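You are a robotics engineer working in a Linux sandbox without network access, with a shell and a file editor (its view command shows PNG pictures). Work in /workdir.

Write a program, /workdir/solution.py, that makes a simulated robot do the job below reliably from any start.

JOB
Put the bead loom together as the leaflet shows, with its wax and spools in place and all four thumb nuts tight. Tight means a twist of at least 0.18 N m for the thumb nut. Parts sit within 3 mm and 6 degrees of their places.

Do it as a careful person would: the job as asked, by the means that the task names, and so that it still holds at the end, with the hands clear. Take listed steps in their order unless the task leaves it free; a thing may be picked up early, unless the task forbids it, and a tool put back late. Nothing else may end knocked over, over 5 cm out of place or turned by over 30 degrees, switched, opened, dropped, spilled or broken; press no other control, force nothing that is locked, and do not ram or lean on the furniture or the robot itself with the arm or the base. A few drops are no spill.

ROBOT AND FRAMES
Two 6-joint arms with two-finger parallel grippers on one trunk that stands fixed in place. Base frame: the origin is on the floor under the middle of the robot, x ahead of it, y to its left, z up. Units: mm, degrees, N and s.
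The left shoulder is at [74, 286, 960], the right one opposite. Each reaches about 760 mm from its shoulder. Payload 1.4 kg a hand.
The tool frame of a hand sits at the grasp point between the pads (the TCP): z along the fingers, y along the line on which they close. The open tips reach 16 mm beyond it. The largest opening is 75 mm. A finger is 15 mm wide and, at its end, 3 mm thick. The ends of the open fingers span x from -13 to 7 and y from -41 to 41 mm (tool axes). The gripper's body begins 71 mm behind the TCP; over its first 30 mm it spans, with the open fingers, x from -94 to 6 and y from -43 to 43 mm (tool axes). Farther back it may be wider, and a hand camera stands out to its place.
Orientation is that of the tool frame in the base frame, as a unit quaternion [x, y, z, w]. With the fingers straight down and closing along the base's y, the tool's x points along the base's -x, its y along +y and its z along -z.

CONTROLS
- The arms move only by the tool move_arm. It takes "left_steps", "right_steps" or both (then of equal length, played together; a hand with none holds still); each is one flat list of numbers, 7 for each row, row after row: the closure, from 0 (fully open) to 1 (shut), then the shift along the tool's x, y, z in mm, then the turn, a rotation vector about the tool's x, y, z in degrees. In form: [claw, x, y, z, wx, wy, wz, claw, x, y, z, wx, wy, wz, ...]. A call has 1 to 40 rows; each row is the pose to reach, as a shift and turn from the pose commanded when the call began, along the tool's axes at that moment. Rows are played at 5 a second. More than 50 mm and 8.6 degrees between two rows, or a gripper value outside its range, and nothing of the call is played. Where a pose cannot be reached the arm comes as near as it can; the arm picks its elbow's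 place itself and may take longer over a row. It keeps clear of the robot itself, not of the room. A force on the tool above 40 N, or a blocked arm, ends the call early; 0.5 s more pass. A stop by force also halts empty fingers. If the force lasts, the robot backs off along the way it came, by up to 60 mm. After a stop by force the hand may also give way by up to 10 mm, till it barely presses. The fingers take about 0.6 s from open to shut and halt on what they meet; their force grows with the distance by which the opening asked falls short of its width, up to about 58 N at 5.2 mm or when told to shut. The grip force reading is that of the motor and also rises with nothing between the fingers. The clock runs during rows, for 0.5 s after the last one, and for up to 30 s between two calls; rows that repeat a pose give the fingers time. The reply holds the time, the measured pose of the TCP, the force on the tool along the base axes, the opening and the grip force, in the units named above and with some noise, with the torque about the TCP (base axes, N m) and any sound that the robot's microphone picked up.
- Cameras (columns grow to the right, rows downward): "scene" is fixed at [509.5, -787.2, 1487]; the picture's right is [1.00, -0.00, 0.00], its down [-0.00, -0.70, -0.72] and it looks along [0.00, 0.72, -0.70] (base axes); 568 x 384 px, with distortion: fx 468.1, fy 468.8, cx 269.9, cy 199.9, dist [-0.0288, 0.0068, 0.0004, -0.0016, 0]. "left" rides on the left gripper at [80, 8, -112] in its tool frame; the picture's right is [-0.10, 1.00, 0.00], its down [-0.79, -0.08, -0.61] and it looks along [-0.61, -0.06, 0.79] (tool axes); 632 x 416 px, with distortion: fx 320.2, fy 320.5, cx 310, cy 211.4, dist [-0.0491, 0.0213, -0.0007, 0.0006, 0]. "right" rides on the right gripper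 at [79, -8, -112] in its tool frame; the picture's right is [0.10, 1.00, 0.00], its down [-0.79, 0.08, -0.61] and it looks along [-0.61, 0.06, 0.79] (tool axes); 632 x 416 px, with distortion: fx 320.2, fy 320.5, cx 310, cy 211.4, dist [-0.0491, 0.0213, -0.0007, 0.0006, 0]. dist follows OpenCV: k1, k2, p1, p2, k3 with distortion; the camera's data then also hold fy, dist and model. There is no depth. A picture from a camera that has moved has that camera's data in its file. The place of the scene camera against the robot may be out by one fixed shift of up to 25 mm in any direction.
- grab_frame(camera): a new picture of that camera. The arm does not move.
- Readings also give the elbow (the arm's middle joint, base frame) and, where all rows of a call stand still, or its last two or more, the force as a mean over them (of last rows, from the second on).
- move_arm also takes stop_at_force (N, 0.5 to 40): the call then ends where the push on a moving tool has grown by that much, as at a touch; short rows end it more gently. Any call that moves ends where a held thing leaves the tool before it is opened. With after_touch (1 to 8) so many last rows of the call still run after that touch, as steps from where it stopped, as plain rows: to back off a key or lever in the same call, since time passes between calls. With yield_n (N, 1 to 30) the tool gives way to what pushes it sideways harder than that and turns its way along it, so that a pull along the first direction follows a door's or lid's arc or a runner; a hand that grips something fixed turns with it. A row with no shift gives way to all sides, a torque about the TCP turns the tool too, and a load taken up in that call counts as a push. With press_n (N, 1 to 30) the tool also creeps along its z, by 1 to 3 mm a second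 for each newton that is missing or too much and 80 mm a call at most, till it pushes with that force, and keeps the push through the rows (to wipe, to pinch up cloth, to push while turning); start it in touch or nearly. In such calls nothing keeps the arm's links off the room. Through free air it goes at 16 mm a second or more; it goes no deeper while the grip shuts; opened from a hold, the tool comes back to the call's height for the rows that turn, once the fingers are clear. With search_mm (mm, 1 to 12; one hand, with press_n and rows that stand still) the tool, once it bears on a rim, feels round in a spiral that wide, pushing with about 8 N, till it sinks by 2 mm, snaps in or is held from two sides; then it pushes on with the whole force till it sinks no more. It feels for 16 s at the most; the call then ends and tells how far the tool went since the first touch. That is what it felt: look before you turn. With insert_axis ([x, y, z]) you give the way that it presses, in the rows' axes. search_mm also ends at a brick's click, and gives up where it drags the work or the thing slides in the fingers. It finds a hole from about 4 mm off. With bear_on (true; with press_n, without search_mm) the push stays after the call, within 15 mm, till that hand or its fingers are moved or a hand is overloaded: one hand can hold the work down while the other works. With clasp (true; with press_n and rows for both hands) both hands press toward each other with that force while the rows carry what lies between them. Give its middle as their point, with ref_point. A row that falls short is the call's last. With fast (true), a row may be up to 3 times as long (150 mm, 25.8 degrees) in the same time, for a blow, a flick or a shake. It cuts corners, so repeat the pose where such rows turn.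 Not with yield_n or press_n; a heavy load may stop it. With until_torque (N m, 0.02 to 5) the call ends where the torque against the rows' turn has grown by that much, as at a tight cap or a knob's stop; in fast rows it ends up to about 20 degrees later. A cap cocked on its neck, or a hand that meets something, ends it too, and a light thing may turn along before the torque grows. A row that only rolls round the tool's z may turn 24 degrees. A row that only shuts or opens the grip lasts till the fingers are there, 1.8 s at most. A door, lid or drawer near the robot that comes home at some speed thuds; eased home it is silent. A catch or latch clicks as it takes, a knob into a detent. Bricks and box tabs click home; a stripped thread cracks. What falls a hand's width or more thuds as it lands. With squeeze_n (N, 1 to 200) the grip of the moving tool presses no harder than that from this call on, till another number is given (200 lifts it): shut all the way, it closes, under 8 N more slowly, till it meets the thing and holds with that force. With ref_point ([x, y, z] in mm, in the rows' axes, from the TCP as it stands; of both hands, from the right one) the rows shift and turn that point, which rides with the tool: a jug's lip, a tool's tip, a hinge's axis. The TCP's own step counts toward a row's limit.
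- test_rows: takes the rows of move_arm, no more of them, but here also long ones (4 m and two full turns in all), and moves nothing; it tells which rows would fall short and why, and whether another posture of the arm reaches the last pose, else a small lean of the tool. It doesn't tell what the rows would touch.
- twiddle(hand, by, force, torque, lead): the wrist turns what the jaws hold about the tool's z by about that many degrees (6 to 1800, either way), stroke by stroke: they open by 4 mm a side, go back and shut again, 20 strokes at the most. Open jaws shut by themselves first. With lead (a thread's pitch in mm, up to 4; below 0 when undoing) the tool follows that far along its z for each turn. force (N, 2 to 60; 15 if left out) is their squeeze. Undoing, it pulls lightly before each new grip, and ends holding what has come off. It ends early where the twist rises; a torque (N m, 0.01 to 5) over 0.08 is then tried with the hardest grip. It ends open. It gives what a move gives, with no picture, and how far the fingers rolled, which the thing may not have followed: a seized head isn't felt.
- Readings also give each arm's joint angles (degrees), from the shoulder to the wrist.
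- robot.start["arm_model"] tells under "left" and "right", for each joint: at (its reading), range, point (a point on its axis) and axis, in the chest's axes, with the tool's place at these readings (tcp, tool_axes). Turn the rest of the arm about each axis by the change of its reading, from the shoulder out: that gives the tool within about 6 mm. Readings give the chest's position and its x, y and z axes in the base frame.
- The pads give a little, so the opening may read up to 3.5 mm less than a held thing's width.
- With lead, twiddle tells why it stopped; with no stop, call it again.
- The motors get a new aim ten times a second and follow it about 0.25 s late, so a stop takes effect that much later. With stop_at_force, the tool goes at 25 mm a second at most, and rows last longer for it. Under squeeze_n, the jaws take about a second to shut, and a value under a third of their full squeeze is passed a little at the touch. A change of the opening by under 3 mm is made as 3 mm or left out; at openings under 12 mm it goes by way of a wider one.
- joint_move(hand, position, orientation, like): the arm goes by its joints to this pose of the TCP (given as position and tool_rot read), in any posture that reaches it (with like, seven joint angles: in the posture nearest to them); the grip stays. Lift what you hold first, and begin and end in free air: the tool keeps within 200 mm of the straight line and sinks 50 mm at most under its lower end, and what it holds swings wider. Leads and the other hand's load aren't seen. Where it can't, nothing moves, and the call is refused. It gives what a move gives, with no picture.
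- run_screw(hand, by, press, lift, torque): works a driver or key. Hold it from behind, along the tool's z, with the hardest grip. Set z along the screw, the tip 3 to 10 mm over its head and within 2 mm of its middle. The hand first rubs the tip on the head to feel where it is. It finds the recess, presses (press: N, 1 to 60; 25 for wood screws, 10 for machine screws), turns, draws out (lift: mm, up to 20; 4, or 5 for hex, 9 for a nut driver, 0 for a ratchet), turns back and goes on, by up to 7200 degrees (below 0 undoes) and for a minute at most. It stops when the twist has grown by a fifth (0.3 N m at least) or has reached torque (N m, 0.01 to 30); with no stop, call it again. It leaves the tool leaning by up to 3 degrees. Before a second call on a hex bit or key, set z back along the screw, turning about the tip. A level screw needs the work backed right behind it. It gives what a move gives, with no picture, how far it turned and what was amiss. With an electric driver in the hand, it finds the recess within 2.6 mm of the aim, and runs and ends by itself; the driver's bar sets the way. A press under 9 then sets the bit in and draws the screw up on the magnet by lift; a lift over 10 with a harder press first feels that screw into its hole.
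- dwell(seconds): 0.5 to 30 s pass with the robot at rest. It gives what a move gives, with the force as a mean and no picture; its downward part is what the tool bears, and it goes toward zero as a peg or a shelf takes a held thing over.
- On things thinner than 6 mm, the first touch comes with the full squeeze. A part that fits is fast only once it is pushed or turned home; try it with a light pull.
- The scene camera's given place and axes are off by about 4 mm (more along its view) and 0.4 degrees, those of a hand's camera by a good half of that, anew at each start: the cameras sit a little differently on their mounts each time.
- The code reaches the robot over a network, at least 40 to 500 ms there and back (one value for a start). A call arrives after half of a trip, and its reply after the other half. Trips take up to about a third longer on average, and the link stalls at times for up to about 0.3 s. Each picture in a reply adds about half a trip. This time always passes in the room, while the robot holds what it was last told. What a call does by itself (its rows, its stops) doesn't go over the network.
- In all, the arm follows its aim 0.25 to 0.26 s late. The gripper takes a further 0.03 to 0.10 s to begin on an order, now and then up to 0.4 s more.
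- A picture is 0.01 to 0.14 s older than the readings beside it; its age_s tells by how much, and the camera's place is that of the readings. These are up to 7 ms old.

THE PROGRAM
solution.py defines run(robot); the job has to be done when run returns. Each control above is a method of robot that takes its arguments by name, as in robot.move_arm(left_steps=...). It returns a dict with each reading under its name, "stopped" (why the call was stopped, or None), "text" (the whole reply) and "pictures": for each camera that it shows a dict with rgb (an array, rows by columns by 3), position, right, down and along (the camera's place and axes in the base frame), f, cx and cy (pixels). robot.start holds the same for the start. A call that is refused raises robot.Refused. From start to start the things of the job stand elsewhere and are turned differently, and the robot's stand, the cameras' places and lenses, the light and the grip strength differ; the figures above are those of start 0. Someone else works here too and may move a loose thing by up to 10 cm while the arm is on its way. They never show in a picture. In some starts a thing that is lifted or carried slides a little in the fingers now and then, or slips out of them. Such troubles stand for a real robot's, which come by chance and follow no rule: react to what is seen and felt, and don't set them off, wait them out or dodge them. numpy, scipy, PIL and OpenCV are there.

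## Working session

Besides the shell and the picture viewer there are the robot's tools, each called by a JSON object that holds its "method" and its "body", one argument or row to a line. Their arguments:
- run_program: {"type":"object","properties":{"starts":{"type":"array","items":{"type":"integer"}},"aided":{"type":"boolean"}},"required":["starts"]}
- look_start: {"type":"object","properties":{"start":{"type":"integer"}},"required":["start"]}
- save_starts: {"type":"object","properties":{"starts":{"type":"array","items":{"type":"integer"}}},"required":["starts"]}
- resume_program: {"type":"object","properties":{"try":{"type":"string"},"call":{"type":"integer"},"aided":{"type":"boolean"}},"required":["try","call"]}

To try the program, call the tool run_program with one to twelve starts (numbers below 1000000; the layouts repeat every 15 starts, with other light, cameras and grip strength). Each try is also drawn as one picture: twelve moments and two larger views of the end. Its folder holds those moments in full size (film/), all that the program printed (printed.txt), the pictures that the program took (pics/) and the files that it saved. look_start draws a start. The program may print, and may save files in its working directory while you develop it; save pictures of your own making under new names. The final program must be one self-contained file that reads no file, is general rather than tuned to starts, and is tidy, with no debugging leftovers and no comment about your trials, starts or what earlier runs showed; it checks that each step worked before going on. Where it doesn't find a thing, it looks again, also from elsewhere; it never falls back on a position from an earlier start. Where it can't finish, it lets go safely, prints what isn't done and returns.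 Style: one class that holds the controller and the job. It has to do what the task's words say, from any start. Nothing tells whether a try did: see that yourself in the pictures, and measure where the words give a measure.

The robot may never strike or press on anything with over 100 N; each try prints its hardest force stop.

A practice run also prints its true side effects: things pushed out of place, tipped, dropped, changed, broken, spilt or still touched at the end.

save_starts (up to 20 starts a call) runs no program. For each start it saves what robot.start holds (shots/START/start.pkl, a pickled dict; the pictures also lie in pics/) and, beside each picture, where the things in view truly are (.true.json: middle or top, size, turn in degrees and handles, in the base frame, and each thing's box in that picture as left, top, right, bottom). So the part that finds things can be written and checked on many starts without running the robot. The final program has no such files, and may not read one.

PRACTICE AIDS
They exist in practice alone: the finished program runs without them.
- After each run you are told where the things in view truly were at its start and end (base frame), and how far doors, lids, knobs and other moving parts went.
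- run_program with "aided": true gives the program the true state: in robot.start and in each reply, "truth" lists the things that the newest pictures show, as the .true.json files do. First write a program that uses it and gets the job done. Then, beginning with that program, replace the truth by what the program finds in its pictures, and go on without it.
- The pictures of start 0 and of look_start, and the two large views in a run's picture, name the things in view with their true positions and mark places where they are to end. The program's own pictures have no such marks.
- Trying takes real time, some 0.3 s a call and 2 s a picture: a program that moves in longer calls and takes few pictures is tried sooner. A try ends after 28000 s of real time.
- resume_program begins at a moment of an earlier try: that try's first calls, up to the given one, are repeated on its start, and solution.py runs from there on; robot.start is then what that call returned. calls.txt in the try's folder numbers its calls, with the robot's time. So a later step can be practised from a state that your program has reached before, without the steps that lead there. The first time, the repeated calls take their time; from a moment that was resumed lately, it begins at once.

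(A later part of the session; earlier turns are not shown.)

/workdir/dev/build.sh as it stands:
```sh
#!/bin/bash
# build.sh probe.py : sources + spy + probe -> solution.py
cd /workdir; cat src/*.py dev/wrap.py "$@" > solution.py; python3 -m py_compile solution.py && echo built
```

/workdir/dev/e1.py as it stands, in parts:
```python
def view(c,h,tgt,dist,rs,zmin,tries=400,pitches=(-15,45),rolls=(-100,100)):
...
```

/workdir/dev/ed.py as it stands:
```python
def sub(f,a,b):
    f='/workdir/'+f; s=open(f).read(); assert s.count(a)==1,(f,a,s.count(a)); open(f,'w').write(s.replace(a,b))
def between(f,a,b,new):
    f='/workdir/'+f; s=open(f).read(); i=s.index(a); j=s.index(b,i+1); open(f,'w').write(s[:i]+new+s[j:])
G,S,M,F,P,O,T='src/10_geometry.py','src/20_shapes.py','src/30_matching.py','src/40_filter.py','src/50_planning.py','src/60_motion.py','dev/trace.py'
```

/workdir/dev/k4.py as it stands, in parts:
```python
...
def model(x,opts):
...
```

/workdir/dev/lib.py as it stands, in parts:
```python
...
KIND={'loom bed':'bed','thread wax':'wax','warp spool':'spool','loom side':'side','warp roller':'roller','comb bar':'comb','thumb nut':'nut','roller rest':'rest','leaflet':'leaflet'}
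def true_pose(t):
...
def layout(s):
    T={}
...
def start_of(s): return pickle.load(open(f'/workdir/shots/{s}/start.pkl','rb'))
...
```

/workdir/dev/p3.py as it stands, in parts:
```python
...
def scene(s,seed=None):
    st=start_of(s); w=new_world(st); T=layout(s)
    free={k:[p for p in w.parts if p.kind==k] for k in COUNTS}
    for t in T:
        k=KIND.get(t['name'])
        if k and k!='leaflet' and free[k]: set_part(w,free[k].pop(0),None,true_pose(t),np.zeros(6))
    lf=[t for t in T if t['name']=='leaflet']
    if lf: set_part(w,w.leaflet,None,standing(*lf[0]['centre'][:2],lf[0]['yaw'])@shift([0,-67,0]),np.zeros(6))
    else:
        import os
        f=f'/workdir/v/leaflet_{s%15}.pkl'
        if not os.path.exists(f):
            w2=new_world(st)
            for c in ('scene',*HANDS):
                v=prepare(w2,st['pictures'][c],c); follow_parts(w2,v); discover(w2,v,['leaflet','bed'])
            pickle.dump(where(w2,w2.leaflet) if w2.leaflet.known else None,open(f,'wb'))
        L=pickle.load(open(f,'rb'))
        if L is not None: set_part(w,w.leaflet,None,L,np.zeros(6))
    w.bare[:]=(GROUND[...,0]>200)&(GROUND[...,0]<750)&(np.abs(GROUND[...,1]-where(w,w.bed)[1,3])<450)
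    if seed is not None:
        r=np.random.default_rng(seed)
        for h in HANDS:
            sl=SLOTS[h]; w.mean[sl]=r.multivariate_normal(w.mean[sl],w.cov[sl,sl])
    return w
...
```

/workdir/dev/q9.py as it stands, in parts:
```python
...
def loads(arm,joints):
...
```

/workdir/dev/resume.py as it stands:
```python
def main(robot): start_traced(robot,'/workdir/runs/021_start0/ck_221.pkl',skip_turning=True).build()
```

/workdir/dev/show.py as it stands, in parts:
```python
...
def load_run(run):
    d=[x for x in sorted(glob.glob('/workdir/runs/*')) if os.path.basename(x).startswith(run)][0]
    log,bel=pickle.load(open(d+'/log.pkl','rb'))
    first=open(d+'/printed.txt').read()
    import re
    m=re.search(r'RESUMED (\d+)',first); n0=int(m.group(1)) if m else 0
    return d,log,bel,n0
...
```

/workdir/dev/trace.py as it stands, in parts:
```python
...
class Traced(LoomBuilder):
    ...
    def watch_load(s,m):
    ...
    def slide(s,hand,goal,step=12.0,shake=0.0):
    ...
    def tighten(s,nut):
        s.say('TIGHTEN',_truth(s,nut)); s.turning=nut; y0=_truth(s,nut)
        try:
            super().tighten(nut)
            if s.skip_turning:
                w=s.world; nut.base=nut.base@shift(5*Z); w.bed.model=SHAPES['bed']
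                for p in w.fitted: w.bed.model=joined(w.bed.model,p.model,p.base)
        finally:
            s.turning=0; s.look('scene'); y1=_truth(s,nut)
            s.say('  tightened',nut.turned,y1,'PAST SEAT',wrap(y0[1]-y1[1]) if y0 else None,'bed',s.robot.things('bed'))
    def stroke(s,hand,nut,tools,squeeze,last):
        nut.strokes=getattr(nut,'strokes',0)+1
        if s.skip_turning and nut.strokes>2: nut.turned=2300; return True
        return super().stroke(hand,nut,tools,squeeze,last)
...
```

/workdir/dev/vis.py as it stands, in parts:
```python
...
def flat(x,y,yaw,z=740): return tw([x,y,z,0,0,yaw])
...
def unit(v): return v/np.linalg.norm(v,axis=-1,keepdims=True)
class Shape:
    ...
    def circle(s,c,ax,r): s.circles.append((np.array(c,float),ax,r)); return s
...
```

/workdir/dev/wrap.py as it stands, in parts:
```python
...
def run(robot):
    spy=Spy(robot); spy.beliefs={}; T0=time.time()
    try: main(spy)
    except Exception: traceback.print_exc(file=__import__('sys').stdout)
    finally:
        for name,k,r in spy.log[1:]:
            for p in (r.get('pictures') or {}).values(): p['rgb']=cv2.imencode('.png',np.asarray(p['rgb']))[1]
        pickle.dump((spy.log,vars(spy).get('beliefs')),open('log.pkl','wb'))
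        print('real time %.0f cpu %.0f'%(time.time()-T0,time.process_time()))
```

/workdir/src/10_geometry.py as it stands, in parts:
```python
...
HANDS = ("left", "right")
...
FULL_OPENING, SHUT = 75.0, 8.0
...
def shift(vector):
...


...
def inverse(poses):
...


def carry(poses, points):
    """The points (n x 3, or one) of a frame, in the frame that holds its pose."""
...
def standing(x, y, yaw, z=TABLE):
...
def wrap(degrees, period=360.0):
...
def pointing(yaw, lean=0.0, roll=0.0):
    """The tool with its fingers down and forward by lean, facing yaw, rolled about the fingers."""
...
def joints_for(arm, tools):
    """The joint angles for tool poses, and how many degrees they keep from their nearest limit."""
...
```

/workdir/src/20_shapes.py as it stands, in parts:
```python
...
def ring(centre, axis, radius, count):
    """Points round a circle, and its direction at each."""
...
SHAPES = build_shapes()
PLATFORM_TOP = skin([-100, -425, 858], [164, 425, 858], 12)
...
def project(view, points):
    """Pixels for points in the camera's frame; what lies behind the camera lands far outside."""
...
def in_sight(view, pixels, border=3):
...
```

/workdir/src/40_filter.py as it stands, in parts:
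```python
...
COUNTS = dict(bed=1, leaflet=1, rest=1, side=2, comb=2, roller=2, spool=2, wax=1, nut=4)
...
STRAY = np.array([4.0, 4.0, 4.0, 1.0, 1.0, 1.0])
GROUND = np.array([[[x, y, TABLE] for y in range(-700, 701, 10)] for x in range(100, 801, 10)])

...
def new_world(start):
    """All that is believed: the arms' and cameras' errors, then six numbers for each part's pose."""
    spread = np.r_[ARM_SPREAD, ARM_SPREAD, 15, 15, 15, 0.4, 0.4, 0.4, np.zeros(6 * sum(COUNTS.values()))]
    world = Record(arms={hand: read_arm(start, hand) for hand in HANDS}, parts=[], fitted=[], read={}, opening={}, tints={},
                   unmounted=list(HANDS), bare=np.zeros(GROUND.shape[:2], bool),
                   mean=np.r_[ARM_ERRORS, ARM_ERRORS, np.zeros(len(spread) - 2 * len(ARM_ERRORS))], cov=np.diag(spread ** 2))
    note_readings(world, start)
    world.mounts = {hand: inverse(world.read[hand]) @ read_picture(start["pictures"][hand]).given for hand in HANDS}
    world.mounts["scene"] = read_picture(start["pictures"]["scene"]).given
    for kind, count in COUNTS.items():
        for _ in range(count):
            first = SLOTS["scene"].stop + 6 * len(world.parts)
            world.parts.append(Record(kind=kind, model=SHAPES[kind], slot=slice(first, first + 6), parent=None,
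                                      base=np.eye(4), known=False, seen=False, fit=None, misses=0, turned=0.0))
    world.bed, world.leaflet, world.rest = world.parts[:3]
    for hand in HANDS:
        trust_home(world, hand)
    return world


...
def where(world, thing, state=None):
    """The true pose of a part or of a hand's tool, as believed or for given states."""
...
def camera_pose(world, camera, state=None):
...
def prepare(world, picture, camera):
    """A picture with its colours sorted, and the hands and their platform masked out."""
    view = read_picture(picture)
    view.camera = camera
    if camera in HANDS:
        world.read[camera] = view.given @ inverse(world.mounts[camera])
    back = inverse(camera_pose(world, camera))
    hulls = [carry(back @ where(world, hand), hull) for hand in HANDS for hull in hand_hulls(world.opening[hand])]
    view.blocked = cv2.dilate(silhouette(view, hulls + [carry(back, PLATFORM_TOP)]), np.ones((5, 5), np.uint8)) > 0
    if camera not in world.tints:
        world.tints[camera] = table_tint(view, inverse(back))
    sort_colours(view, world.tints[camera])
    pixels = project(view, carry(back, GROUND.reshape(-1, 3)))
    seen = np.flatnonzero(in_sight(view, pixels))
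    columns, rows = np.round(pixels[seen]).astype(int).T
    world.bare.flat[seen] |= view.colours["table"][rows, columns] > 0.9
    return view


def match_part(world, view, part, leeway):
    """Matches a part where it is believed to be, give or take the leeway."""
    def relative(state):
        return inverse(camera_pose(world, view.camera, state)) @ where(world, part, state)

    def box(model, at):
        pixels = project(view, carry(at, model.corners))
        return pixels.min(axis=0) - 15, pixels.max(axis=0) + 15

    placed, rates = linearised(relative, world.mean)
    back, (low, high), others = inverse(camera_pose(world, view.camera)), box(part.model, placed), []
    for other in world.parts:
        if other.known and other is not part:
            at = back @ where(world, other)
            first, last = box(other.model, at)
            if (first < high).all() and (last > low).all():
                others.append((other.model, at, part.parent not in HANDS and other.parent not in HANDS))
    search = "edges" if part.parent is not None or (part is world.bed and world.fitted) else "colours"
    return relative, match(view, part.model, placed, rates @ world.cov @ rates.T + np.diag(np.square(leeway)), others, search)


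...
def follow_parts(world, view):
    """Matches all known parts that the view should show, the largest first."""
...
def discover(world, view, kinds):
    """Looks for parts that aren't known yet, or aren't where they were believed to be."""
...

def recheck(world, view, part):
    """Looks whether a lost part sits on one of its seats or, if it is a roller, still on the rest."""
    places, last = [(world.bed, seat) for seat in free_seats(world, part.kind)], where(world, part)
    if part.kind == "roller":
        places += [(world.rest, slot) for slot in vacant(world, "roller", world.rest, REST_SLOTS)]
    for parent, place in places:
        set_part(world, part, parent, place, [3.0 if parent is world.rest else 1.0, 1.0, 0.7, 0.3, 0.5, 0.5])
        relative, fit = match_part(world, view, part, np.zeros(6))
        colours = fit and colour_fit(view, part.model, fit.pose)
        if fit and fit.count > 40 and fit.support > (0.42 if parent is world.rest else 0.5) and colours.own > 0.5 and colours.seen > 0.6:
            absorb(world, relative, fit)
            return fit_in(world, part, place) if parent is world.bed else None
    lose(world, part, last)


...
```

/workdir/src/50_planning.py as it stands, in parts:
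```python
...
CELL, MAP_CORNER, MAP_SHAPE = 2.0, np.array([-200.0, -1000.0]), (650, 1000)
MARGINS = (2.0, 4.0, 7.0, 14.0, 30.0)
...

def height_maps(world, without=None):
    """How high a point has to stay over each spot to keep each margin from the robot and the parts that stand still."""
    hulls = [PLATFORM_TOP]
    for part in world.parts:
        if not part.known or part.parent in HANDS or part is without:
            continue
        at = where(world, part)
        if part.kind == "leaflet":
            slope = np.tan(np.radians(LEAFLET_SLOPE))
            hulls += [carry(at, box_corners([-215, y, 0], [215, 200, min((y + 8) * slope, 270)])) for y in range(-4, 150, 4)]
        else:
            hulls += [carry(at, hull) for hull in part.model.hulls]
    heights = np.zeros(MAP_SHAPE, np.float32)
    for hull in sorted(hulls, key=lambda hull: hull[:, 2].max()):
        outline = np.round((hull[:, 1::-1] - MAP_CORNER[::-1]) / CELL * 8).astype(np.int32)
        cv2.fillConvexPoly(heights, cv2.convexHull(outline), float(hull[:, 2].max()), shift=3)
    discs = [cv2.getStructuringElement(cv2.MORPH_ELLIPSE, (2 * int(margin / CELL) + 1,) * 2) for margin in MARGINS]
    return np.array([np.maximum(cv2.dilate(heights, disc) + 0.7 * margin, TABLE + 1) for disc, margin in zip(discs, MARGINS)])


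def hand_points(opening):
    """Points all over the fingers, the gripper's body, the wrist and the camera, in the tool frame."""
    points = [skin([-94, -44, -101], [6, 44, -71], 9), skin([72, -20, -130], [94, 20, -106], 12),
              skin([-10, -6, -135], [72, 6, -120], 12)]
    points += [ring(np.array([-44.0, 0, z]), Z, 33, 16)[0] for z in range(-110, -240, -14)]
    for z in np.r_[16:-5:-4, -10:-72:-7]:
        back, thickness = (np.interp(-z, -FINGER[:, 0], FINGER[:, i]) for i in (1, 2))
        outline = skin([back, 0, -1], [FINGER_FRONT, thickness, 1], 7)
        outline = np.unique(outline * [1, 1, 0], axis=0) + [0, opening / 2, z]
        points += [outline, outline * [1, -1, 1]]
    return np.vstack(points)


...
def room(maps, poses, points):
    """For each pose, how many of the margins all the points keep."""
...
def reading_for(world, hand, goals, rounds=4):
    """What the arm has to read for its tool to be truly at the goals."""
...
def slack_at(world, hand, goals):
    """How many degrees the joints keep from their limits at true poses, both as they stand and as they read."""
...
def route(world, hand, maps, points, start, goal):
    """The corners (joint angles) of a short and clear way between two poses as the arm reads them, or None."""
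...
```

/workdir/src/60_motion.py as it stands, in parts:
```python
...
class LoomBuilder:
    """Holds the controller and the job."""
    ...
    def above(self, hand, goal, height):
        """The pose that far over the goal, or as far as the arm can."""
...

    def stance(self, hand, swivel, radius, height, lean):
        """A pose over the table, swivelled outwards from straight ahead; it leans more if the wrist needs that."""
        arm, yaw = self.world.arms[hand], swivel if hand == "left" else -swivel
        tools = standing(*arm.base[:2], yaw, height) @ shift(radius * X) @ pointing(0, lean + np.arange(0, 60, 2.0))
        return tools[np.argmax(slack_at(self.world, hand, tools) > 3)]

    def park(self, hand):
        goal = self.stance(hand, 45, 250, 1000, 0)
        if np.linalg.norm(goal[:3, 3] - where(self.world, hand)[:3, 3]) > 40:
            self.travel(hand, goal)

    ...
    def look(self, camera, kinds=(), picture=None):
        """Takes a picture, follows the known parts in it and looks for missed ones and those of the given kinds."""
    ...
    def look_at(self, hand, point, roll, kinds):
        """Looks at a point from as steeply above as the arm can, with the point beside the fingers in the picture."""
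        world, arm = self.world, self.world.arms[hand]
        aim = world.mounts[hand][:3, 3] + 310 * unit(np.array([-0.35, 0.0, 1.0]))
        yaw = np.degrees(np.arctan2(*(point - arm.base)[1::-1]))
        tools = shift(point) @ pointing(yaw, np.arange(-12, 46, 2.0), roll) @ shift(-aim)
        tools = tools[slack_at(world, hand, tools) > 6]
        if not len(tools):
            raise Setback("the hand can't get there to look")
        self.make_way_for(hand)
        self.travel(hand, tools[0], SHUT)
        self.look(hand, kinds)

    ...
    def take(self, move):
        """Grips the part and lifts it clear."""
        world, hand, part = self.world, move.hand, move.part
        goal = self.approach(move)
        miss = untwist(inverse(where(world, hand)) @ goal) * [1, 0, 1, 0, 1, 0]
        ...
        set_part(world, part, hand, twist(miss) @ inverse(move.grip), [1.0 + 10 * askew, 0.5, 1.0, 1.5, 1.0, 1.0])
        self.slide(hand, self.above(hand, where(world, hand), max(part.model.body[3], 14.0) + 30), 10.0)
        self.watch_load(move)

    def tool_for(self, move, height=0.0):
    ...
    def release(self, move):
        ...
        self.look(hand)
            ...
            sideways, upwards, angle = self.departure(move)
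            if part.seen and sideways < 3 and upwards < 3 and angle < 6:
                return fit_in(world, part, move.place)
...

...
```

View /workdir/v/a.png

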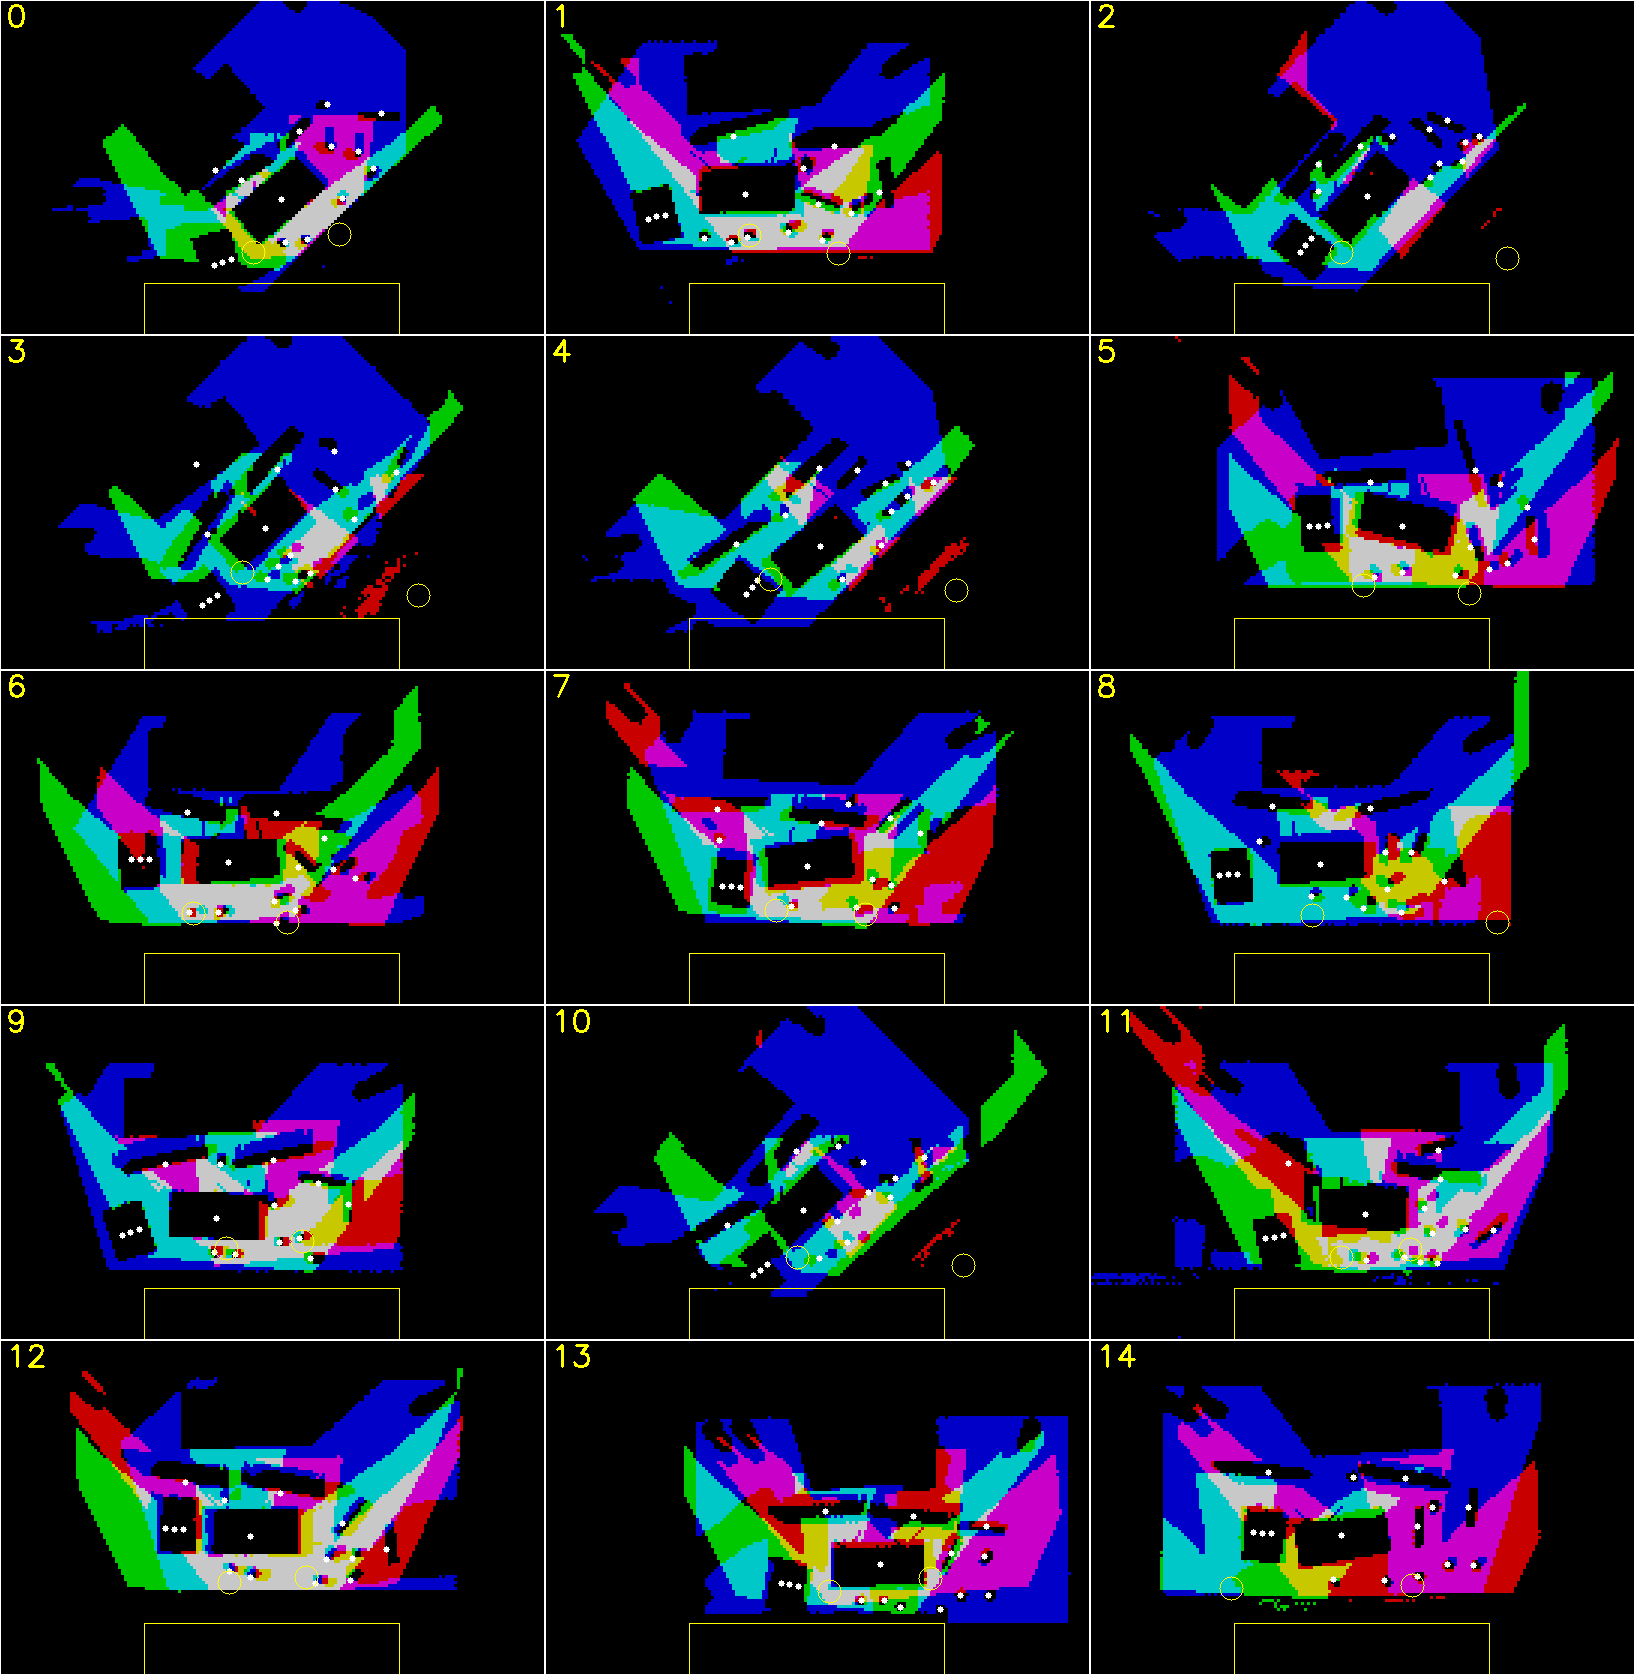

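```bash
cd /workdir/dev && cat > /tmp/e.py <<'EOF'
from ed import *
sub(F,"for y in range(-700, 701, 10)] for x in range(100, 801, 10)])","for y in range(-900, 901, 10)] for x in range(100, 1001, 10)])")
between(F,"    pixels = project(view, carry(back, GROUND.reshape(-1, 3)))","def match_part",'''    return view


def map_table(world, view):
    """Notes where the view shows the bare table."""
    camera, ground = camera_pose(world, view.camera), GROUND.reshape(-1, 3)
    pixels = project(view, carry(inverse(camera), ground))
    seen = np.flatnonzero(in_sight(view, pixels) & (unit(camera[:3, 3] - ground)[:, 2] > 0.45))
    columns, rows = np.round(pixels[seen]).astype(int).T
    world.bare.flat[seen] |= view.colours["table"][rows, columns] > 0.9


''')
sub(F,"""    world.mounts = {hand""","""    world.first_read = dict(world.read)
    world.mounts = {hand""")
sub(P,'''def height_maps(world, without=None):
    """How high a point has to stay over each spot to keep each margin from the robot and the parts that stand still."""
    hulls = [PLATFORM_TOP]
''','''def open_floor(world):
    """Points on the floor between which no wall can stand: round the table, the platform and the hands' first places."""
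    table = GROUND[cv2.erode(world.bare.astype(np.uint8), np.ones((3, 3), np.uint8), borderValue=0) > 0]
    points = np.vstack([table, PLATFORM_TOP, *(carry(read, hand_points(SHUT)) for read in world.first_read.values())])
    corners = points[cv2.convexHull(points[:, :2].astype(np.float32), returnPoints=False)]
    return (corners * [1, 1, 0] + ring(np.zeros(3), Z, 30, 8)[0]).reshape(-1, 3)


def height_maps(world, without=None):
    """How high a point has to stay over each spot to keep each margin from walls, robot and the parts that stand still."""
    hulls = [open_floor(world), PLATFORM_TOP]
''')
sub(P,"heights = np.zeros(MAP_SHAPE, np.float32)","heights = np.full(MAP_SHAPE, 3000, np.float32)")
sub(P,"""    points += [ring(np.array([-44.0, 0, z]), Z, 33, 16)[0] for z in range(-110, -240, -14)]
""","""    points += [ring(np.array([-44.0, 0, z]), Z, 33 if z > -230 else 62, 16)[0] for z in range(-110, -270, -14)]
""")
between(O,"    def stance(","    def park(",'''    def stance(self, hand, swivel, radius, height, lean):
        """A pose in free air, swivelled outwards from straight ahead as far as walls allow; it leans more if the wrist needs that."""
        world, yaws = self.world, (swivel - np.arange(0, 60, 5.0)) * (1 if hand == "left" else -1)
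        tools = standing(*world.arms[hand].base[:2], yaws, height)[:, None] @ shift(radius * X) @ pointing(0, lean + np.arange(0, 30, 2.0))
        tools = tools[:, np.argmax(slack_at(world, hand, tools[0]) > 3)]
        return tools[np.argmax(room(height_maps(world), tools, hand_points(FULL_OPENING)))]

''')
sub(O,"""        tools = tools[slack_at(world, hand, tools) > 6]
""","""        tools = tools[(slack_at(world, hand, tools) > 6) & (room(height_maps(world), tools, hand_points(SHUT)) == len(MARGINS))]
""")
sub(O,"""                recheck(world, view, part)
        return view
""","""                recheck(world, view, part)
        map_table(world, view)
        return view
""")
sub(O,"if part.seen and sideways < 3 and upwards < 3 and angle < 6:","if part.seen and sideways < 6 and upwards < 3 and angle < 6:")
sub('dev/wrap.py',"""        pickle.dump((spy.log,vars(spy).get('beliefs')),open('log.pkl','wb'))
""","""        data=pickle.dumps((spy.log,vars(spy).get('beliefs')))
        for i in range(0,len(data),30000000): open('log.pkl'+('.%d'%(i//30000000) if i else ''),'wb').write(data[i:i+30000000])
""")
sub('dev/show.py',"log,bel=pickle.load(open(d+'/log.pkl','rb'))","log,bel=pickle.loads(b''.join(open(f,'rb').read() for f in sorted(glob.glob(d+'/log.pkl*'))))")
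sub('dev/p3.py',"""    w.bare[:]=(GROUND[...,0]>200)&(GROUND[...,0]<750)&(np.abs(GROUND[...,1]-where(w,w.bed)[1,3])<450)
""","""    for c in ('scene',*HANDS): map_table(w,prepare(w,st['pictures'][c],c))
""")
EOF
PYTHONPATH=. python3 /tmp/e.py; cat > /tmp/t.py <<'EOF'
from lib import *
class R: pass
for s in range(15):
    r=R(); r.start=start_of(s); b=LoomBuilder(r); w=b.world
    for c in ('scene',*HANDS): b.look(c,[k for k in COUNTS if k!='roller'],r.start['pictures'][c])
    out=[]
    for h,a in (('left',(45,250,1000,0)),('right',(45,250,1000,0)),('left',(20,290,975,-4)),('right',(35,290,975,-4))):
        T=b.stance(h,*a); m=height_maps(w); rt=route(w,h,m,hand_points(75),w.read[h],reading_for(w,h,T))
        out.append((joints_for(w.arms[h],T)[0][0].round(),room(m,T[None],hand_points(75))[0],rt and len(rt)))
    print(s,np.array(out).tolist(),flush=True)
EOF
PYTHONPATH=.:$PYTHONPATH python3 /tmp/t.py;  sed -n '/^\[178 /,/^\[198 /p' ../runs/024_start18/printed.txt | cut -c1-220; df -h /workdir | tail -1; du -sh ../runs
```

```text
0 [[-30.0, 5.0, 2.0], [-10.0, 5.0, 2.0], [-20.0, 5.0, 2.0], [-10.0, 5.0, 2.0]]
1 [[-45.0, 5.0, 2.0], [-0.0, 5.0, 2.0], [-20.0, 5.0, 2.0], [-0.0, 5.0, 2.0]]
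2 [[-45.0, 5.0, 2.0], [-30.0, 5.0, 3.0], [-20.0, 5.0, 2.0], [-20.0, 5.0, 3.0]]
3 [[-35.0, 5.0, 2.0], [-30.0, 5.0, 3.0], [-20.0, 5.0, 2.0], [-25.0, 5.0, 3.0]]
4 [[-45.0, 5.0, 2.0], [-25.0, 5.0, 3.0], [-20.0, 5.0, 2.0], [-20.0, 5.0, 4.0]]
5 [[-15.0, 5.0, 2.0], [-45.0, 5.0, 2.0], [-10.0, 5.0, 2.0], [-35.0, 5.0, 2.0]]
6 [[-40.0, 5.0, 2.0], [-15.0, 5.0, 2.0], [-20.0, 5.0, 2.0], [-15.0, 5.0, 2.0]]
7 [[-30.0, 5.0, 2.0], [-25.0, 5.0, 2.0], [-20.0, 5.0, 2.0], [-25.0, 5.0, 2.0]]
8 [[-30.0, 5.0, 2.0], [-20.0, 5.0, 2.0], [-20.0, 5.0, 2.0], [-20.0, 5.0, 3.0]]
9 [[-35.0, 5.0, 2.0], [-5.0, 5.0, 2.0], [-20.0, 5.0, 2.0], [-5.0, 5.0, 2.0]]
10 [[-45.0, 5.0, 2.0], [-30.0, 5.0, 3.0], [-20.0, 5.0, 2.0], [-25.0, 5.0, 3.0]]
11 [[-45.0, 5.0, 2.0], [-30.0, 5.0, 2.0], [-20.0, 5.0, 2.0], [-25.0, 5.0, 2.0]]
12 [[-30.0, 5.0, 2.0], [-25.0, 5.0, 2.0], [-20.0, 5.0, 2.0], [-20.0, 5.0, 2.0]]
13 [[-5.0, 5.0, 2.0], [-45.0, 5.0, 2.0], [-5.0, 5.0, 2.0], [-35.0, 5.0, 2.0]]
14 [[-45.0, 5.0, 2.0], [-30.0, 5.0, 2.0], [-20.0, 5.0, 2.0], [-25.0, 5.0, 2.0]]
[178 325s]   released bed63 com75 ([542.0, -66.0, 789.0], -48.0, 9) bed [([463.0, 23.0, 784.0], 131.0, 0)]
[178 325s] CHECKPOINT roller
[178 325s] TAKE roller left cost 2.0 lean 0 grip [-3.  0.  7.] askew [ 0. 10.] at [206. 236. 763.] -> seat [-118.    0.] true ([207.0, 233.0, 763.0], -57.0, 8)
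[182 336s]       settled in 2 F [-0.5, -0.1, -1.3]
[185 340s]   reached in 2 bed70 res82 rol62 err [1.  0.1 0.7] elbow 151
[188 343s]     load 0.23/120 0.73/91* 0.73/89  in hand [ -1.2   0.1  -0.7  -0.1 -13.    0.4] rel [-52.1 208.7  13.2] a16.2 bed 0.64 ([209.0, 232.0, 800.0], -56.0, 14)
[188 343s]   taken, width 25.0 ([209.0, 232.0, 800.0], -56.0, 14)
Setback: the roller has slid too far in the fingers.
[191 352s]     load 0.19/258 0.29/243 0.35/235*  in hand  rel [-7.4 -7.8 30. ] a19.9 bed 0.83 ([287.0, 454.0, 785.0], -116.0, 31)
[193 356s]     load 0.40/229 0.68/225* 0.68/225  in hand  rel [-0.3  1.9 11.4] a9.9 bed None ([279.0, 447.0, 764.0], -112.0, 14)
[194 358s]       down shake 0.0 [-2.5 -3.   2.3] a1.1 F [0.0, 0.5, 2.2] ([282.0, 451.0, 755.0], -110.0, 9)
[195 359s]       down shake 0.0 [-0.8 -2.1  0.8] a0.7 F [-1.9, -0.2, 2.5] ([280.0, 451.0, 754.0], -110.0, 9)
[198 362s]   released res65 rol70 ([281.0, 451.0, 753.0], -110.0, 9) bed [([463.0, 23.0, 784.0], 131.0, 0)]
/dev/vda        252G  2.1G   80G   3% /
448M	../runs
```

```bash
cd /workdir/dev && cat > /tmp/t.py <<'EOF'
from lib import *
for s in range(15):
    out=[]
    for t in layout(s):
        k=KIND.get(t['name'])
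        if k and k!='leaflet':
            x=carry(true_pose(t),SHAPES[k].corners)[:,0].min()
            if x<215: out.append((k,round(x)))
    print(s,out)
st=start_of(9); w=new_world(st); v=prepare(w,st['pictures']['scene'],'scene'); follow_parts(w,v); discover(w,v,['bed','rest','side'])
im=cv2.resize(v.rgb[:,:,::-1],None,fx=3,fy=3,interpolation=cv2.INTER_CUBIC); im=(255*(im/255)**.5).astype(np.uint8)
for z in (858,838,818,798):
    for p in ([164,425,z],[-100,425,z]):
        u=project(v,carry(inverse(camera_pose(w,'scene')),np.array(p,float))); cv2.circle(im,tuple(((u+.5)*3).astype(int)),2,(0,255,0),-1)
cv2.imwrite('/workdir/v/a.png',im[700:,1000:])
EOF
PYTHONPATH=.:$PYTHONPATH python3 /tmp/t.py; grep -h -A4 "TAKE roller" ../runs/020_start0/printed.txt ../runs/021_start0/printed.txt | cut -c1-200
```

```text
0 [('rest', 131), ('roller', 151), ('roller', 172)]
1 []
2 [('rest', 187), ('roller', 213)]
3 [('rest', 118), ('roller', 142), ('roller', 175)]
4 [('rest', 164), ('roller', 191)]
5 []
6 []
7 []
8 []
9 []
10 [('rest', 119), ('roller', 144), ('roller', 181)]
11 []
12 []
13 [('rest', 199), ('nut', 196), ('nut', 204), ('roller', 214)]
14 []
[156 263s] TAKE roller right cost 2.3 lean 0 grip [-23.   0.   7.] askew [-0.  0.] at [242. 138. 762.] -> seat [118.   0.] true ([243.0, 136.0, 763.0], -70.0, 8)
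        align 0.35 -> 0.48 [ 1.   0.2  1.1 -0.2  0.3 -0.1] 690
[163 282s]   reached in 2 bed57 res19! rol13! rol38 err [-0.9  0.6 -1.3] elbow 62
[166 285s]     load 0.42/223* 0.41/223 0.41/223  in hand [ 1.3 -0.1  2.7  0.  -0.4 -0.2] rel [-34.1 376.4  10. ] a22.4 bed 0.58 ([242.0, 135.0, 799.0], -70.0, 8)
[166 285s]   taken, width 25.2 ([242.0, 135.0, 799.0], -70.0, 8)
--
[180 306s] TAKE roller left cost 0.9 lean 0 grip [-13.   0.   7.] askew [-0.  0.] at [221. 196. 763.] -> seat [-118.    0.] true ([222.0, 192.0, 763.0], -70.0, 9)
        align 0.31 -> 0.46 [-1.7 -3.8  0.5  0.4  0.   0.1] 563
Setback: the roller isn't where it was.
[185 321s]       settled in 2 F [0.4, 0.3, -0.4]
[185 321s] CHECKPOINT roller
--
[180 0s] TAKE roller left cost 0.9 lean 0 grip [-13.   0.   7.] askew [-0.  0.] at [221. 196. 763.] -> seat [-118.    0.] true ([222.0, 192.0, 763.0], -70.0, 9)
        align 0.39 -> 0.57 [-1.7 -3.9  0.5  0.3 -0.   0.1] 446
[185 320s]       settled in 2 F [-0.3, -0.4, -0.1]
[187 322s]   reached in 1 bed59 res77 rol53 err [ 0.7 -0.3  1. ] elbow 146
[190 325s]     load 0.11/84 0.47/69 0.69/55*  in hand [ -0.4  -0.3  -0.7  -0.2 -16.2   1. ] rel [ -8.7 196.4  12.7] a26.4 bed 0.58 ([223.0, 192.0, 803.0], -67.0, 17)
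--
[200 344s] TAKE roller left cost 0.8 lean 8 grip [-4.  0.  8.] askew [0. 0.] at [313. 312. 752.] -> seat [-118.    0.] true ([314.0, 308.0, 753.0], -154.0, 9)
[206 354s]   reached in 2 res76 rol54 err [-0.2  1.1  1. ] elbow 139
[209 357s]     load 0.48/351* 0.48/353 0.48/352  in hand [ 1.7 -0.   0.2  0.  -0.1  0.1] rel [131.3 223.5   6.3] a73.4 bed None ([310.0, 309.0, 795.0], -154.0, 9)
[209 357s]   taken, width 24.8 ([310.0, 309.0, 795.0], -154.0, 9)
        align 0.46 -> 0.66 [ 2.5 -0.3 -0.6 -0.1 -0.2  0.1] 716
```

View /workdir/v/a.png

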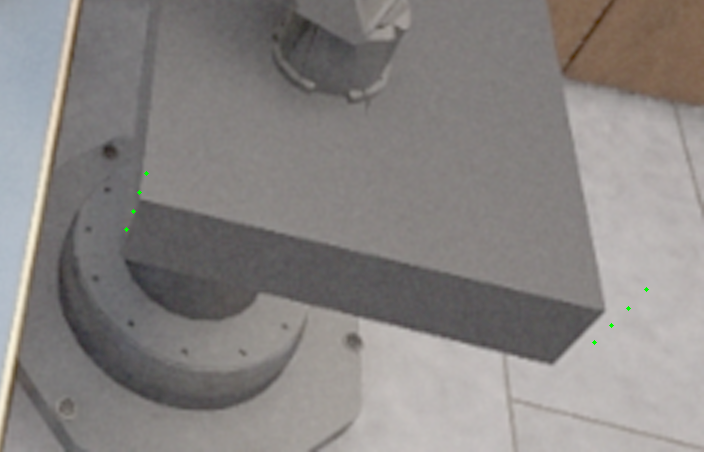

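```bash
cd /workdir/dev && cat > /tmp/e.py <<'EOF'
from ed import *
sub(O,'''        self.slide(hand, self.above(hand, where(world, hand), max(part.model.body[3], 14.0) + 30), 10.0)
        self.watch_load(move)
''','''        self.lift(hand, part)
        self.watch_load(move)

    def lift(self, hand, part):
        """Raises a gripped part; one that reaches under the arms' platform is first drawn out sideways."""
        tool = where(self.world, hand)
        covered = PLATFORM_TOP[:, 0].max() + 12 - carry(where(self.world, part), part.model.corners)[:, 0].min()
        if covered > 0:
            across = tool[:3, 1] * [1, 1, 0] / tool[0, 1] if abs(tool[0, 1]) > 0.6 else X
            self.slide(hand, shift(18 * Z) @ tool, 6.0)
            tool = shift(covered * across) @ tool
            self.slide(hand, shift(18 * Z) @ tool, 8.0)
        self.slide(hand, self.above(hand, tool, max(part.model.body[3], 14.0) + 30), 10.0)
''')
sub(T,"if s.skip_turning and nut.strokes>2:","s.skipped=s.skip_turning and len(tools)>52\n        if s.skipped and nut.strokes>1:")
sub(T,"            if s.skip_turning:\n","            if s.skipped:\n")
sub(T,"        w=b.world\n","        w=b.world\n        if not hasattr(w,'first_read'): w.first_read=dict(w.read); w.bare=np.pad(w.bare,((0,20),(20,20)))\n")
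EOF
PYTHONPATH=. python3 /tmp/e.py; echo "def main(robot): start_traced(robot,'/workdir/runs/024_start17/ck_594.pkl',skip_turning=False).build()" > resume.py; ./build.sh dev/trace.py dev/resume.py; sed -n 594,612p ../runs/024_start17/calls.txt | cut -c1-200
```

```text
built
594 998.8 s grab_frame
595 1003.0 s move_arm
596 1003.1 s grab_frame
597 1006.2 s move_arm
598 1008.4 s move_arm
599 1008.4 s grab_frame
600 1010.2 s move_arm
601 1012.1 s move_arm
602 1013.5 s move_arm
603 1013.6 s grab_frame
604 1014.8 s move_arm
605 1016.0 s move_arm
606 1017.9 s move_arm
607 1019.1 s move_arm
608 1019.9 s move_arm
609 1019.9 s grab_frame
610 1022.4 s move_arm
611 1027.5 s move_arm
```

{"method": "resume_program", "body": {
  "try": "024_start17",
  "call": 594,
  "aided": true
}}

```text
start 17: the program ran to its end; ended at 1365 s after 255 calls; force stops 0; side effects: none; picture: runs/025_start17/film.png
truly, at the start (base frame, mm): loom bed middle [453.0, -17.0, 784.0], turned -41.0 degrees; thread wax middle [652.0, -390.0, 750.0], turned 45.0 degrees; warp spool middle [653.0, -100.0, 760.0], turned -63.0 degrees; loom side middle [560.0, 146.0, 763.0], turned 139.0 degrees; warp roller middle [266.0, 207.0, 763.0], turned -39.0 degrees; comb bar middle [706.0, -283.0, 749.0], turned -24.0 degrees; warp spool middle [571.0, -333.0, 760.0], turned 131.0 degrees; loom side middle [620.0, 7.0, 763.0], turned -44.0 degrees; warp roller middle [313.0, 170.0, 763.0], turned -39.0 degrees; comb bar middle [675.0, -223.0, 749.0], turned -45.0 degrees; thumb nut middle [515.0, -228.0, 748.0], turned 165.0 degrees; thumb nut middle [563.0, -256.0, 748.0], turned -68.0 degrees; thumb nut middle [471.0, 145.0, 748.0], turned 71.0 degrees; thumb nut middle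 [634.0, -342.0, 748.0], turned 143.0 degrees; roller rest middle [289.0, 189.0, 753.0], turned -39.0 degrees; leaflet middle [629.0, 297.0, 873.0], turned -43.0 degrees
truly, at the end (base frame, mm): loom bed middle [453.0, -16.0, 784.0], turned -42.0 degrees; thread wax middle [453.0, -16.0, 768.0], turned 89.0 degrees; warp spool middle [490.0, -49.0, 778.0], turned -53.0 degrees; loom side middle [420.0, -55.0, 781.0], turned 138.0 degrees; warp roller middle [366.0, 61.0, 789.0], turned -42.0 degrees; comb bar middle [394.0, 38.0, 813.0], turned -42.0 degrees; warp spool middle [417.0, 16.0, 778.0], turned 174.0 degrees; loom side middle [487.0, 21.0, 781.0], turned -42.0 degrees; warp roller middle [541.0, -96.0, 789.0], turned -42.0 degrees; comb bar middle [513.0, -68.0, 807.0], turned 138.0 degrees; thumb nut middle [360.0, -1.0, 829.0], turned -90.0 degrees; thumb nut middle [480.0, -107.0, 829.0], turned 11.0 degrees; thumb nut middle [427.0, 74.0, 829.0], turned -45.0 degrees; thumb nut middle [546.0, -32.0, 824.0], turned 122.0 degrees; sealed bead pot middle [389.0, 615.0, 779.0], turned -45.0 degrees; sealed bead pot middle [460.0, 559.0, 779.0], turned -45.0 degrees
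  stroke right rows 9 run free False T [0.0, -0.03, 0.03] F [6.0, 0.9, 0.8] w 11.6 z 817.2 2332.0 ([545.0, -33.0, 824.0], 133.0, 0) [([452.0, -17.0, 784.0], -42.0, 0)]
        align 0.45 -> 0.59 [ 1.2  0.5  0.9 -0.1  0.2  0.2] 871
[814 1319s]   reached in 3 bed50 res69 nut77 err [-0.5 -0.3 -1.4] elbow 36
      [222] move_arm stopped in row 5 (right hand): the held thing left the tool; the commanded pose is now the measured one ['stopped in row 5 (right hand): the held thing left the tool; the commanded pose is now the measured one']
[816 1323s]     stroke right rows 7 LAST free False T [0.03, -0.03, 0.01] F [0.0, -0.4, -1.3] w 0.0 z 816.9 2336.0 ([545.0, -33.0, 824.0], 132.0, 0) [([453.0, -17.0, 784.0], -42.0, 0)]
        align 0.49 -> 0.59 [ 0.6 -2.1 -1.4  0.   0.1 -0. ] 867
[822 1329s]   reached in 4 bed50 res65 nut77 err [-0.9  0.4 -3.5] elbow 45
      [230] move_arm stopped in row 3 (right hand): the torque grew by the amount asked; the commanded pose is now the measured one ['stopped in row 3 (right hand): the torque grew by the amount asked; the commanded pose is now the measured one']
[824 1332s]     stroke right rows 9 run free False T [-0.07, 0.07, -0.21] F [-12.6, -2.3, 0.2] w 25.2 z 817.1 2376.0 ([545.0, -33.0, 824.0], 133.0, 0) [([452.0, -17.0, 784.0], -42.0, 0)]
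        align 0.47 -> 0.58 [ 0.9  0.6  0.9 -0.1  0.1  0. ] 858
[829 1337s]   reached in 3 bed52 res73 nut75 err [0.7 0.2 1. ] elbow 41
      [237] move_arm stopped in row 6 (right hand): the held thing left the tool; the commanded pose is now the measured one ['stopped in row 6 (right hand): the held thing left the tool; the commanded pose is now the measured one']
[831 1340s]     stroke right rows 7 LAST free False T [-0.02, -0.04, 0.03] F [0.7, -1.1, 0.1] w 0.0 z 816.9 2380.0 ([546.0, -32.0, 824.0], 124.0, 0) [([453.0, -16.0, 784.0], -42.0, 0)]
        align 0.41 -> 0.59 [-1.1 -2.4 -0.7  0.1  0.1 -0.2] 855
[836 1346s]   reached in 3 bed51 res71 nut79 err [ 0.5 -0.4  3.1] elbow 41
        align 0.45 -> 0.59 [-1.   1.6  1.7 -0.2  0.1  0.1] 864
[842 1352s]   reached in 3 bed51 res73 nut76 err [-0.3  0.3 -1.2] elbow 43
[844 1356s]     stroke right rows 7 LAST free True T [-0.07, 0.29, 0.8] F [13.8, 4.9, -0.2] w 25.2 z 817.0 2424.0 ([546.0, -32.0, 824.0], 122.0, 0) [([453.0, -16.0, 784.0], -42.0, 0)]
[847 1358s]   tightened 2476.0 ([546.0, -32.0, 824.0], 122.0, 0) PAST SEAT 20.0 bed [([453.0, -16.0, 784.0], -42.0, 0)]
[847 1358s] CHECKPOINT nut
The loom is assembled.
real time 575 cpu 38
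```

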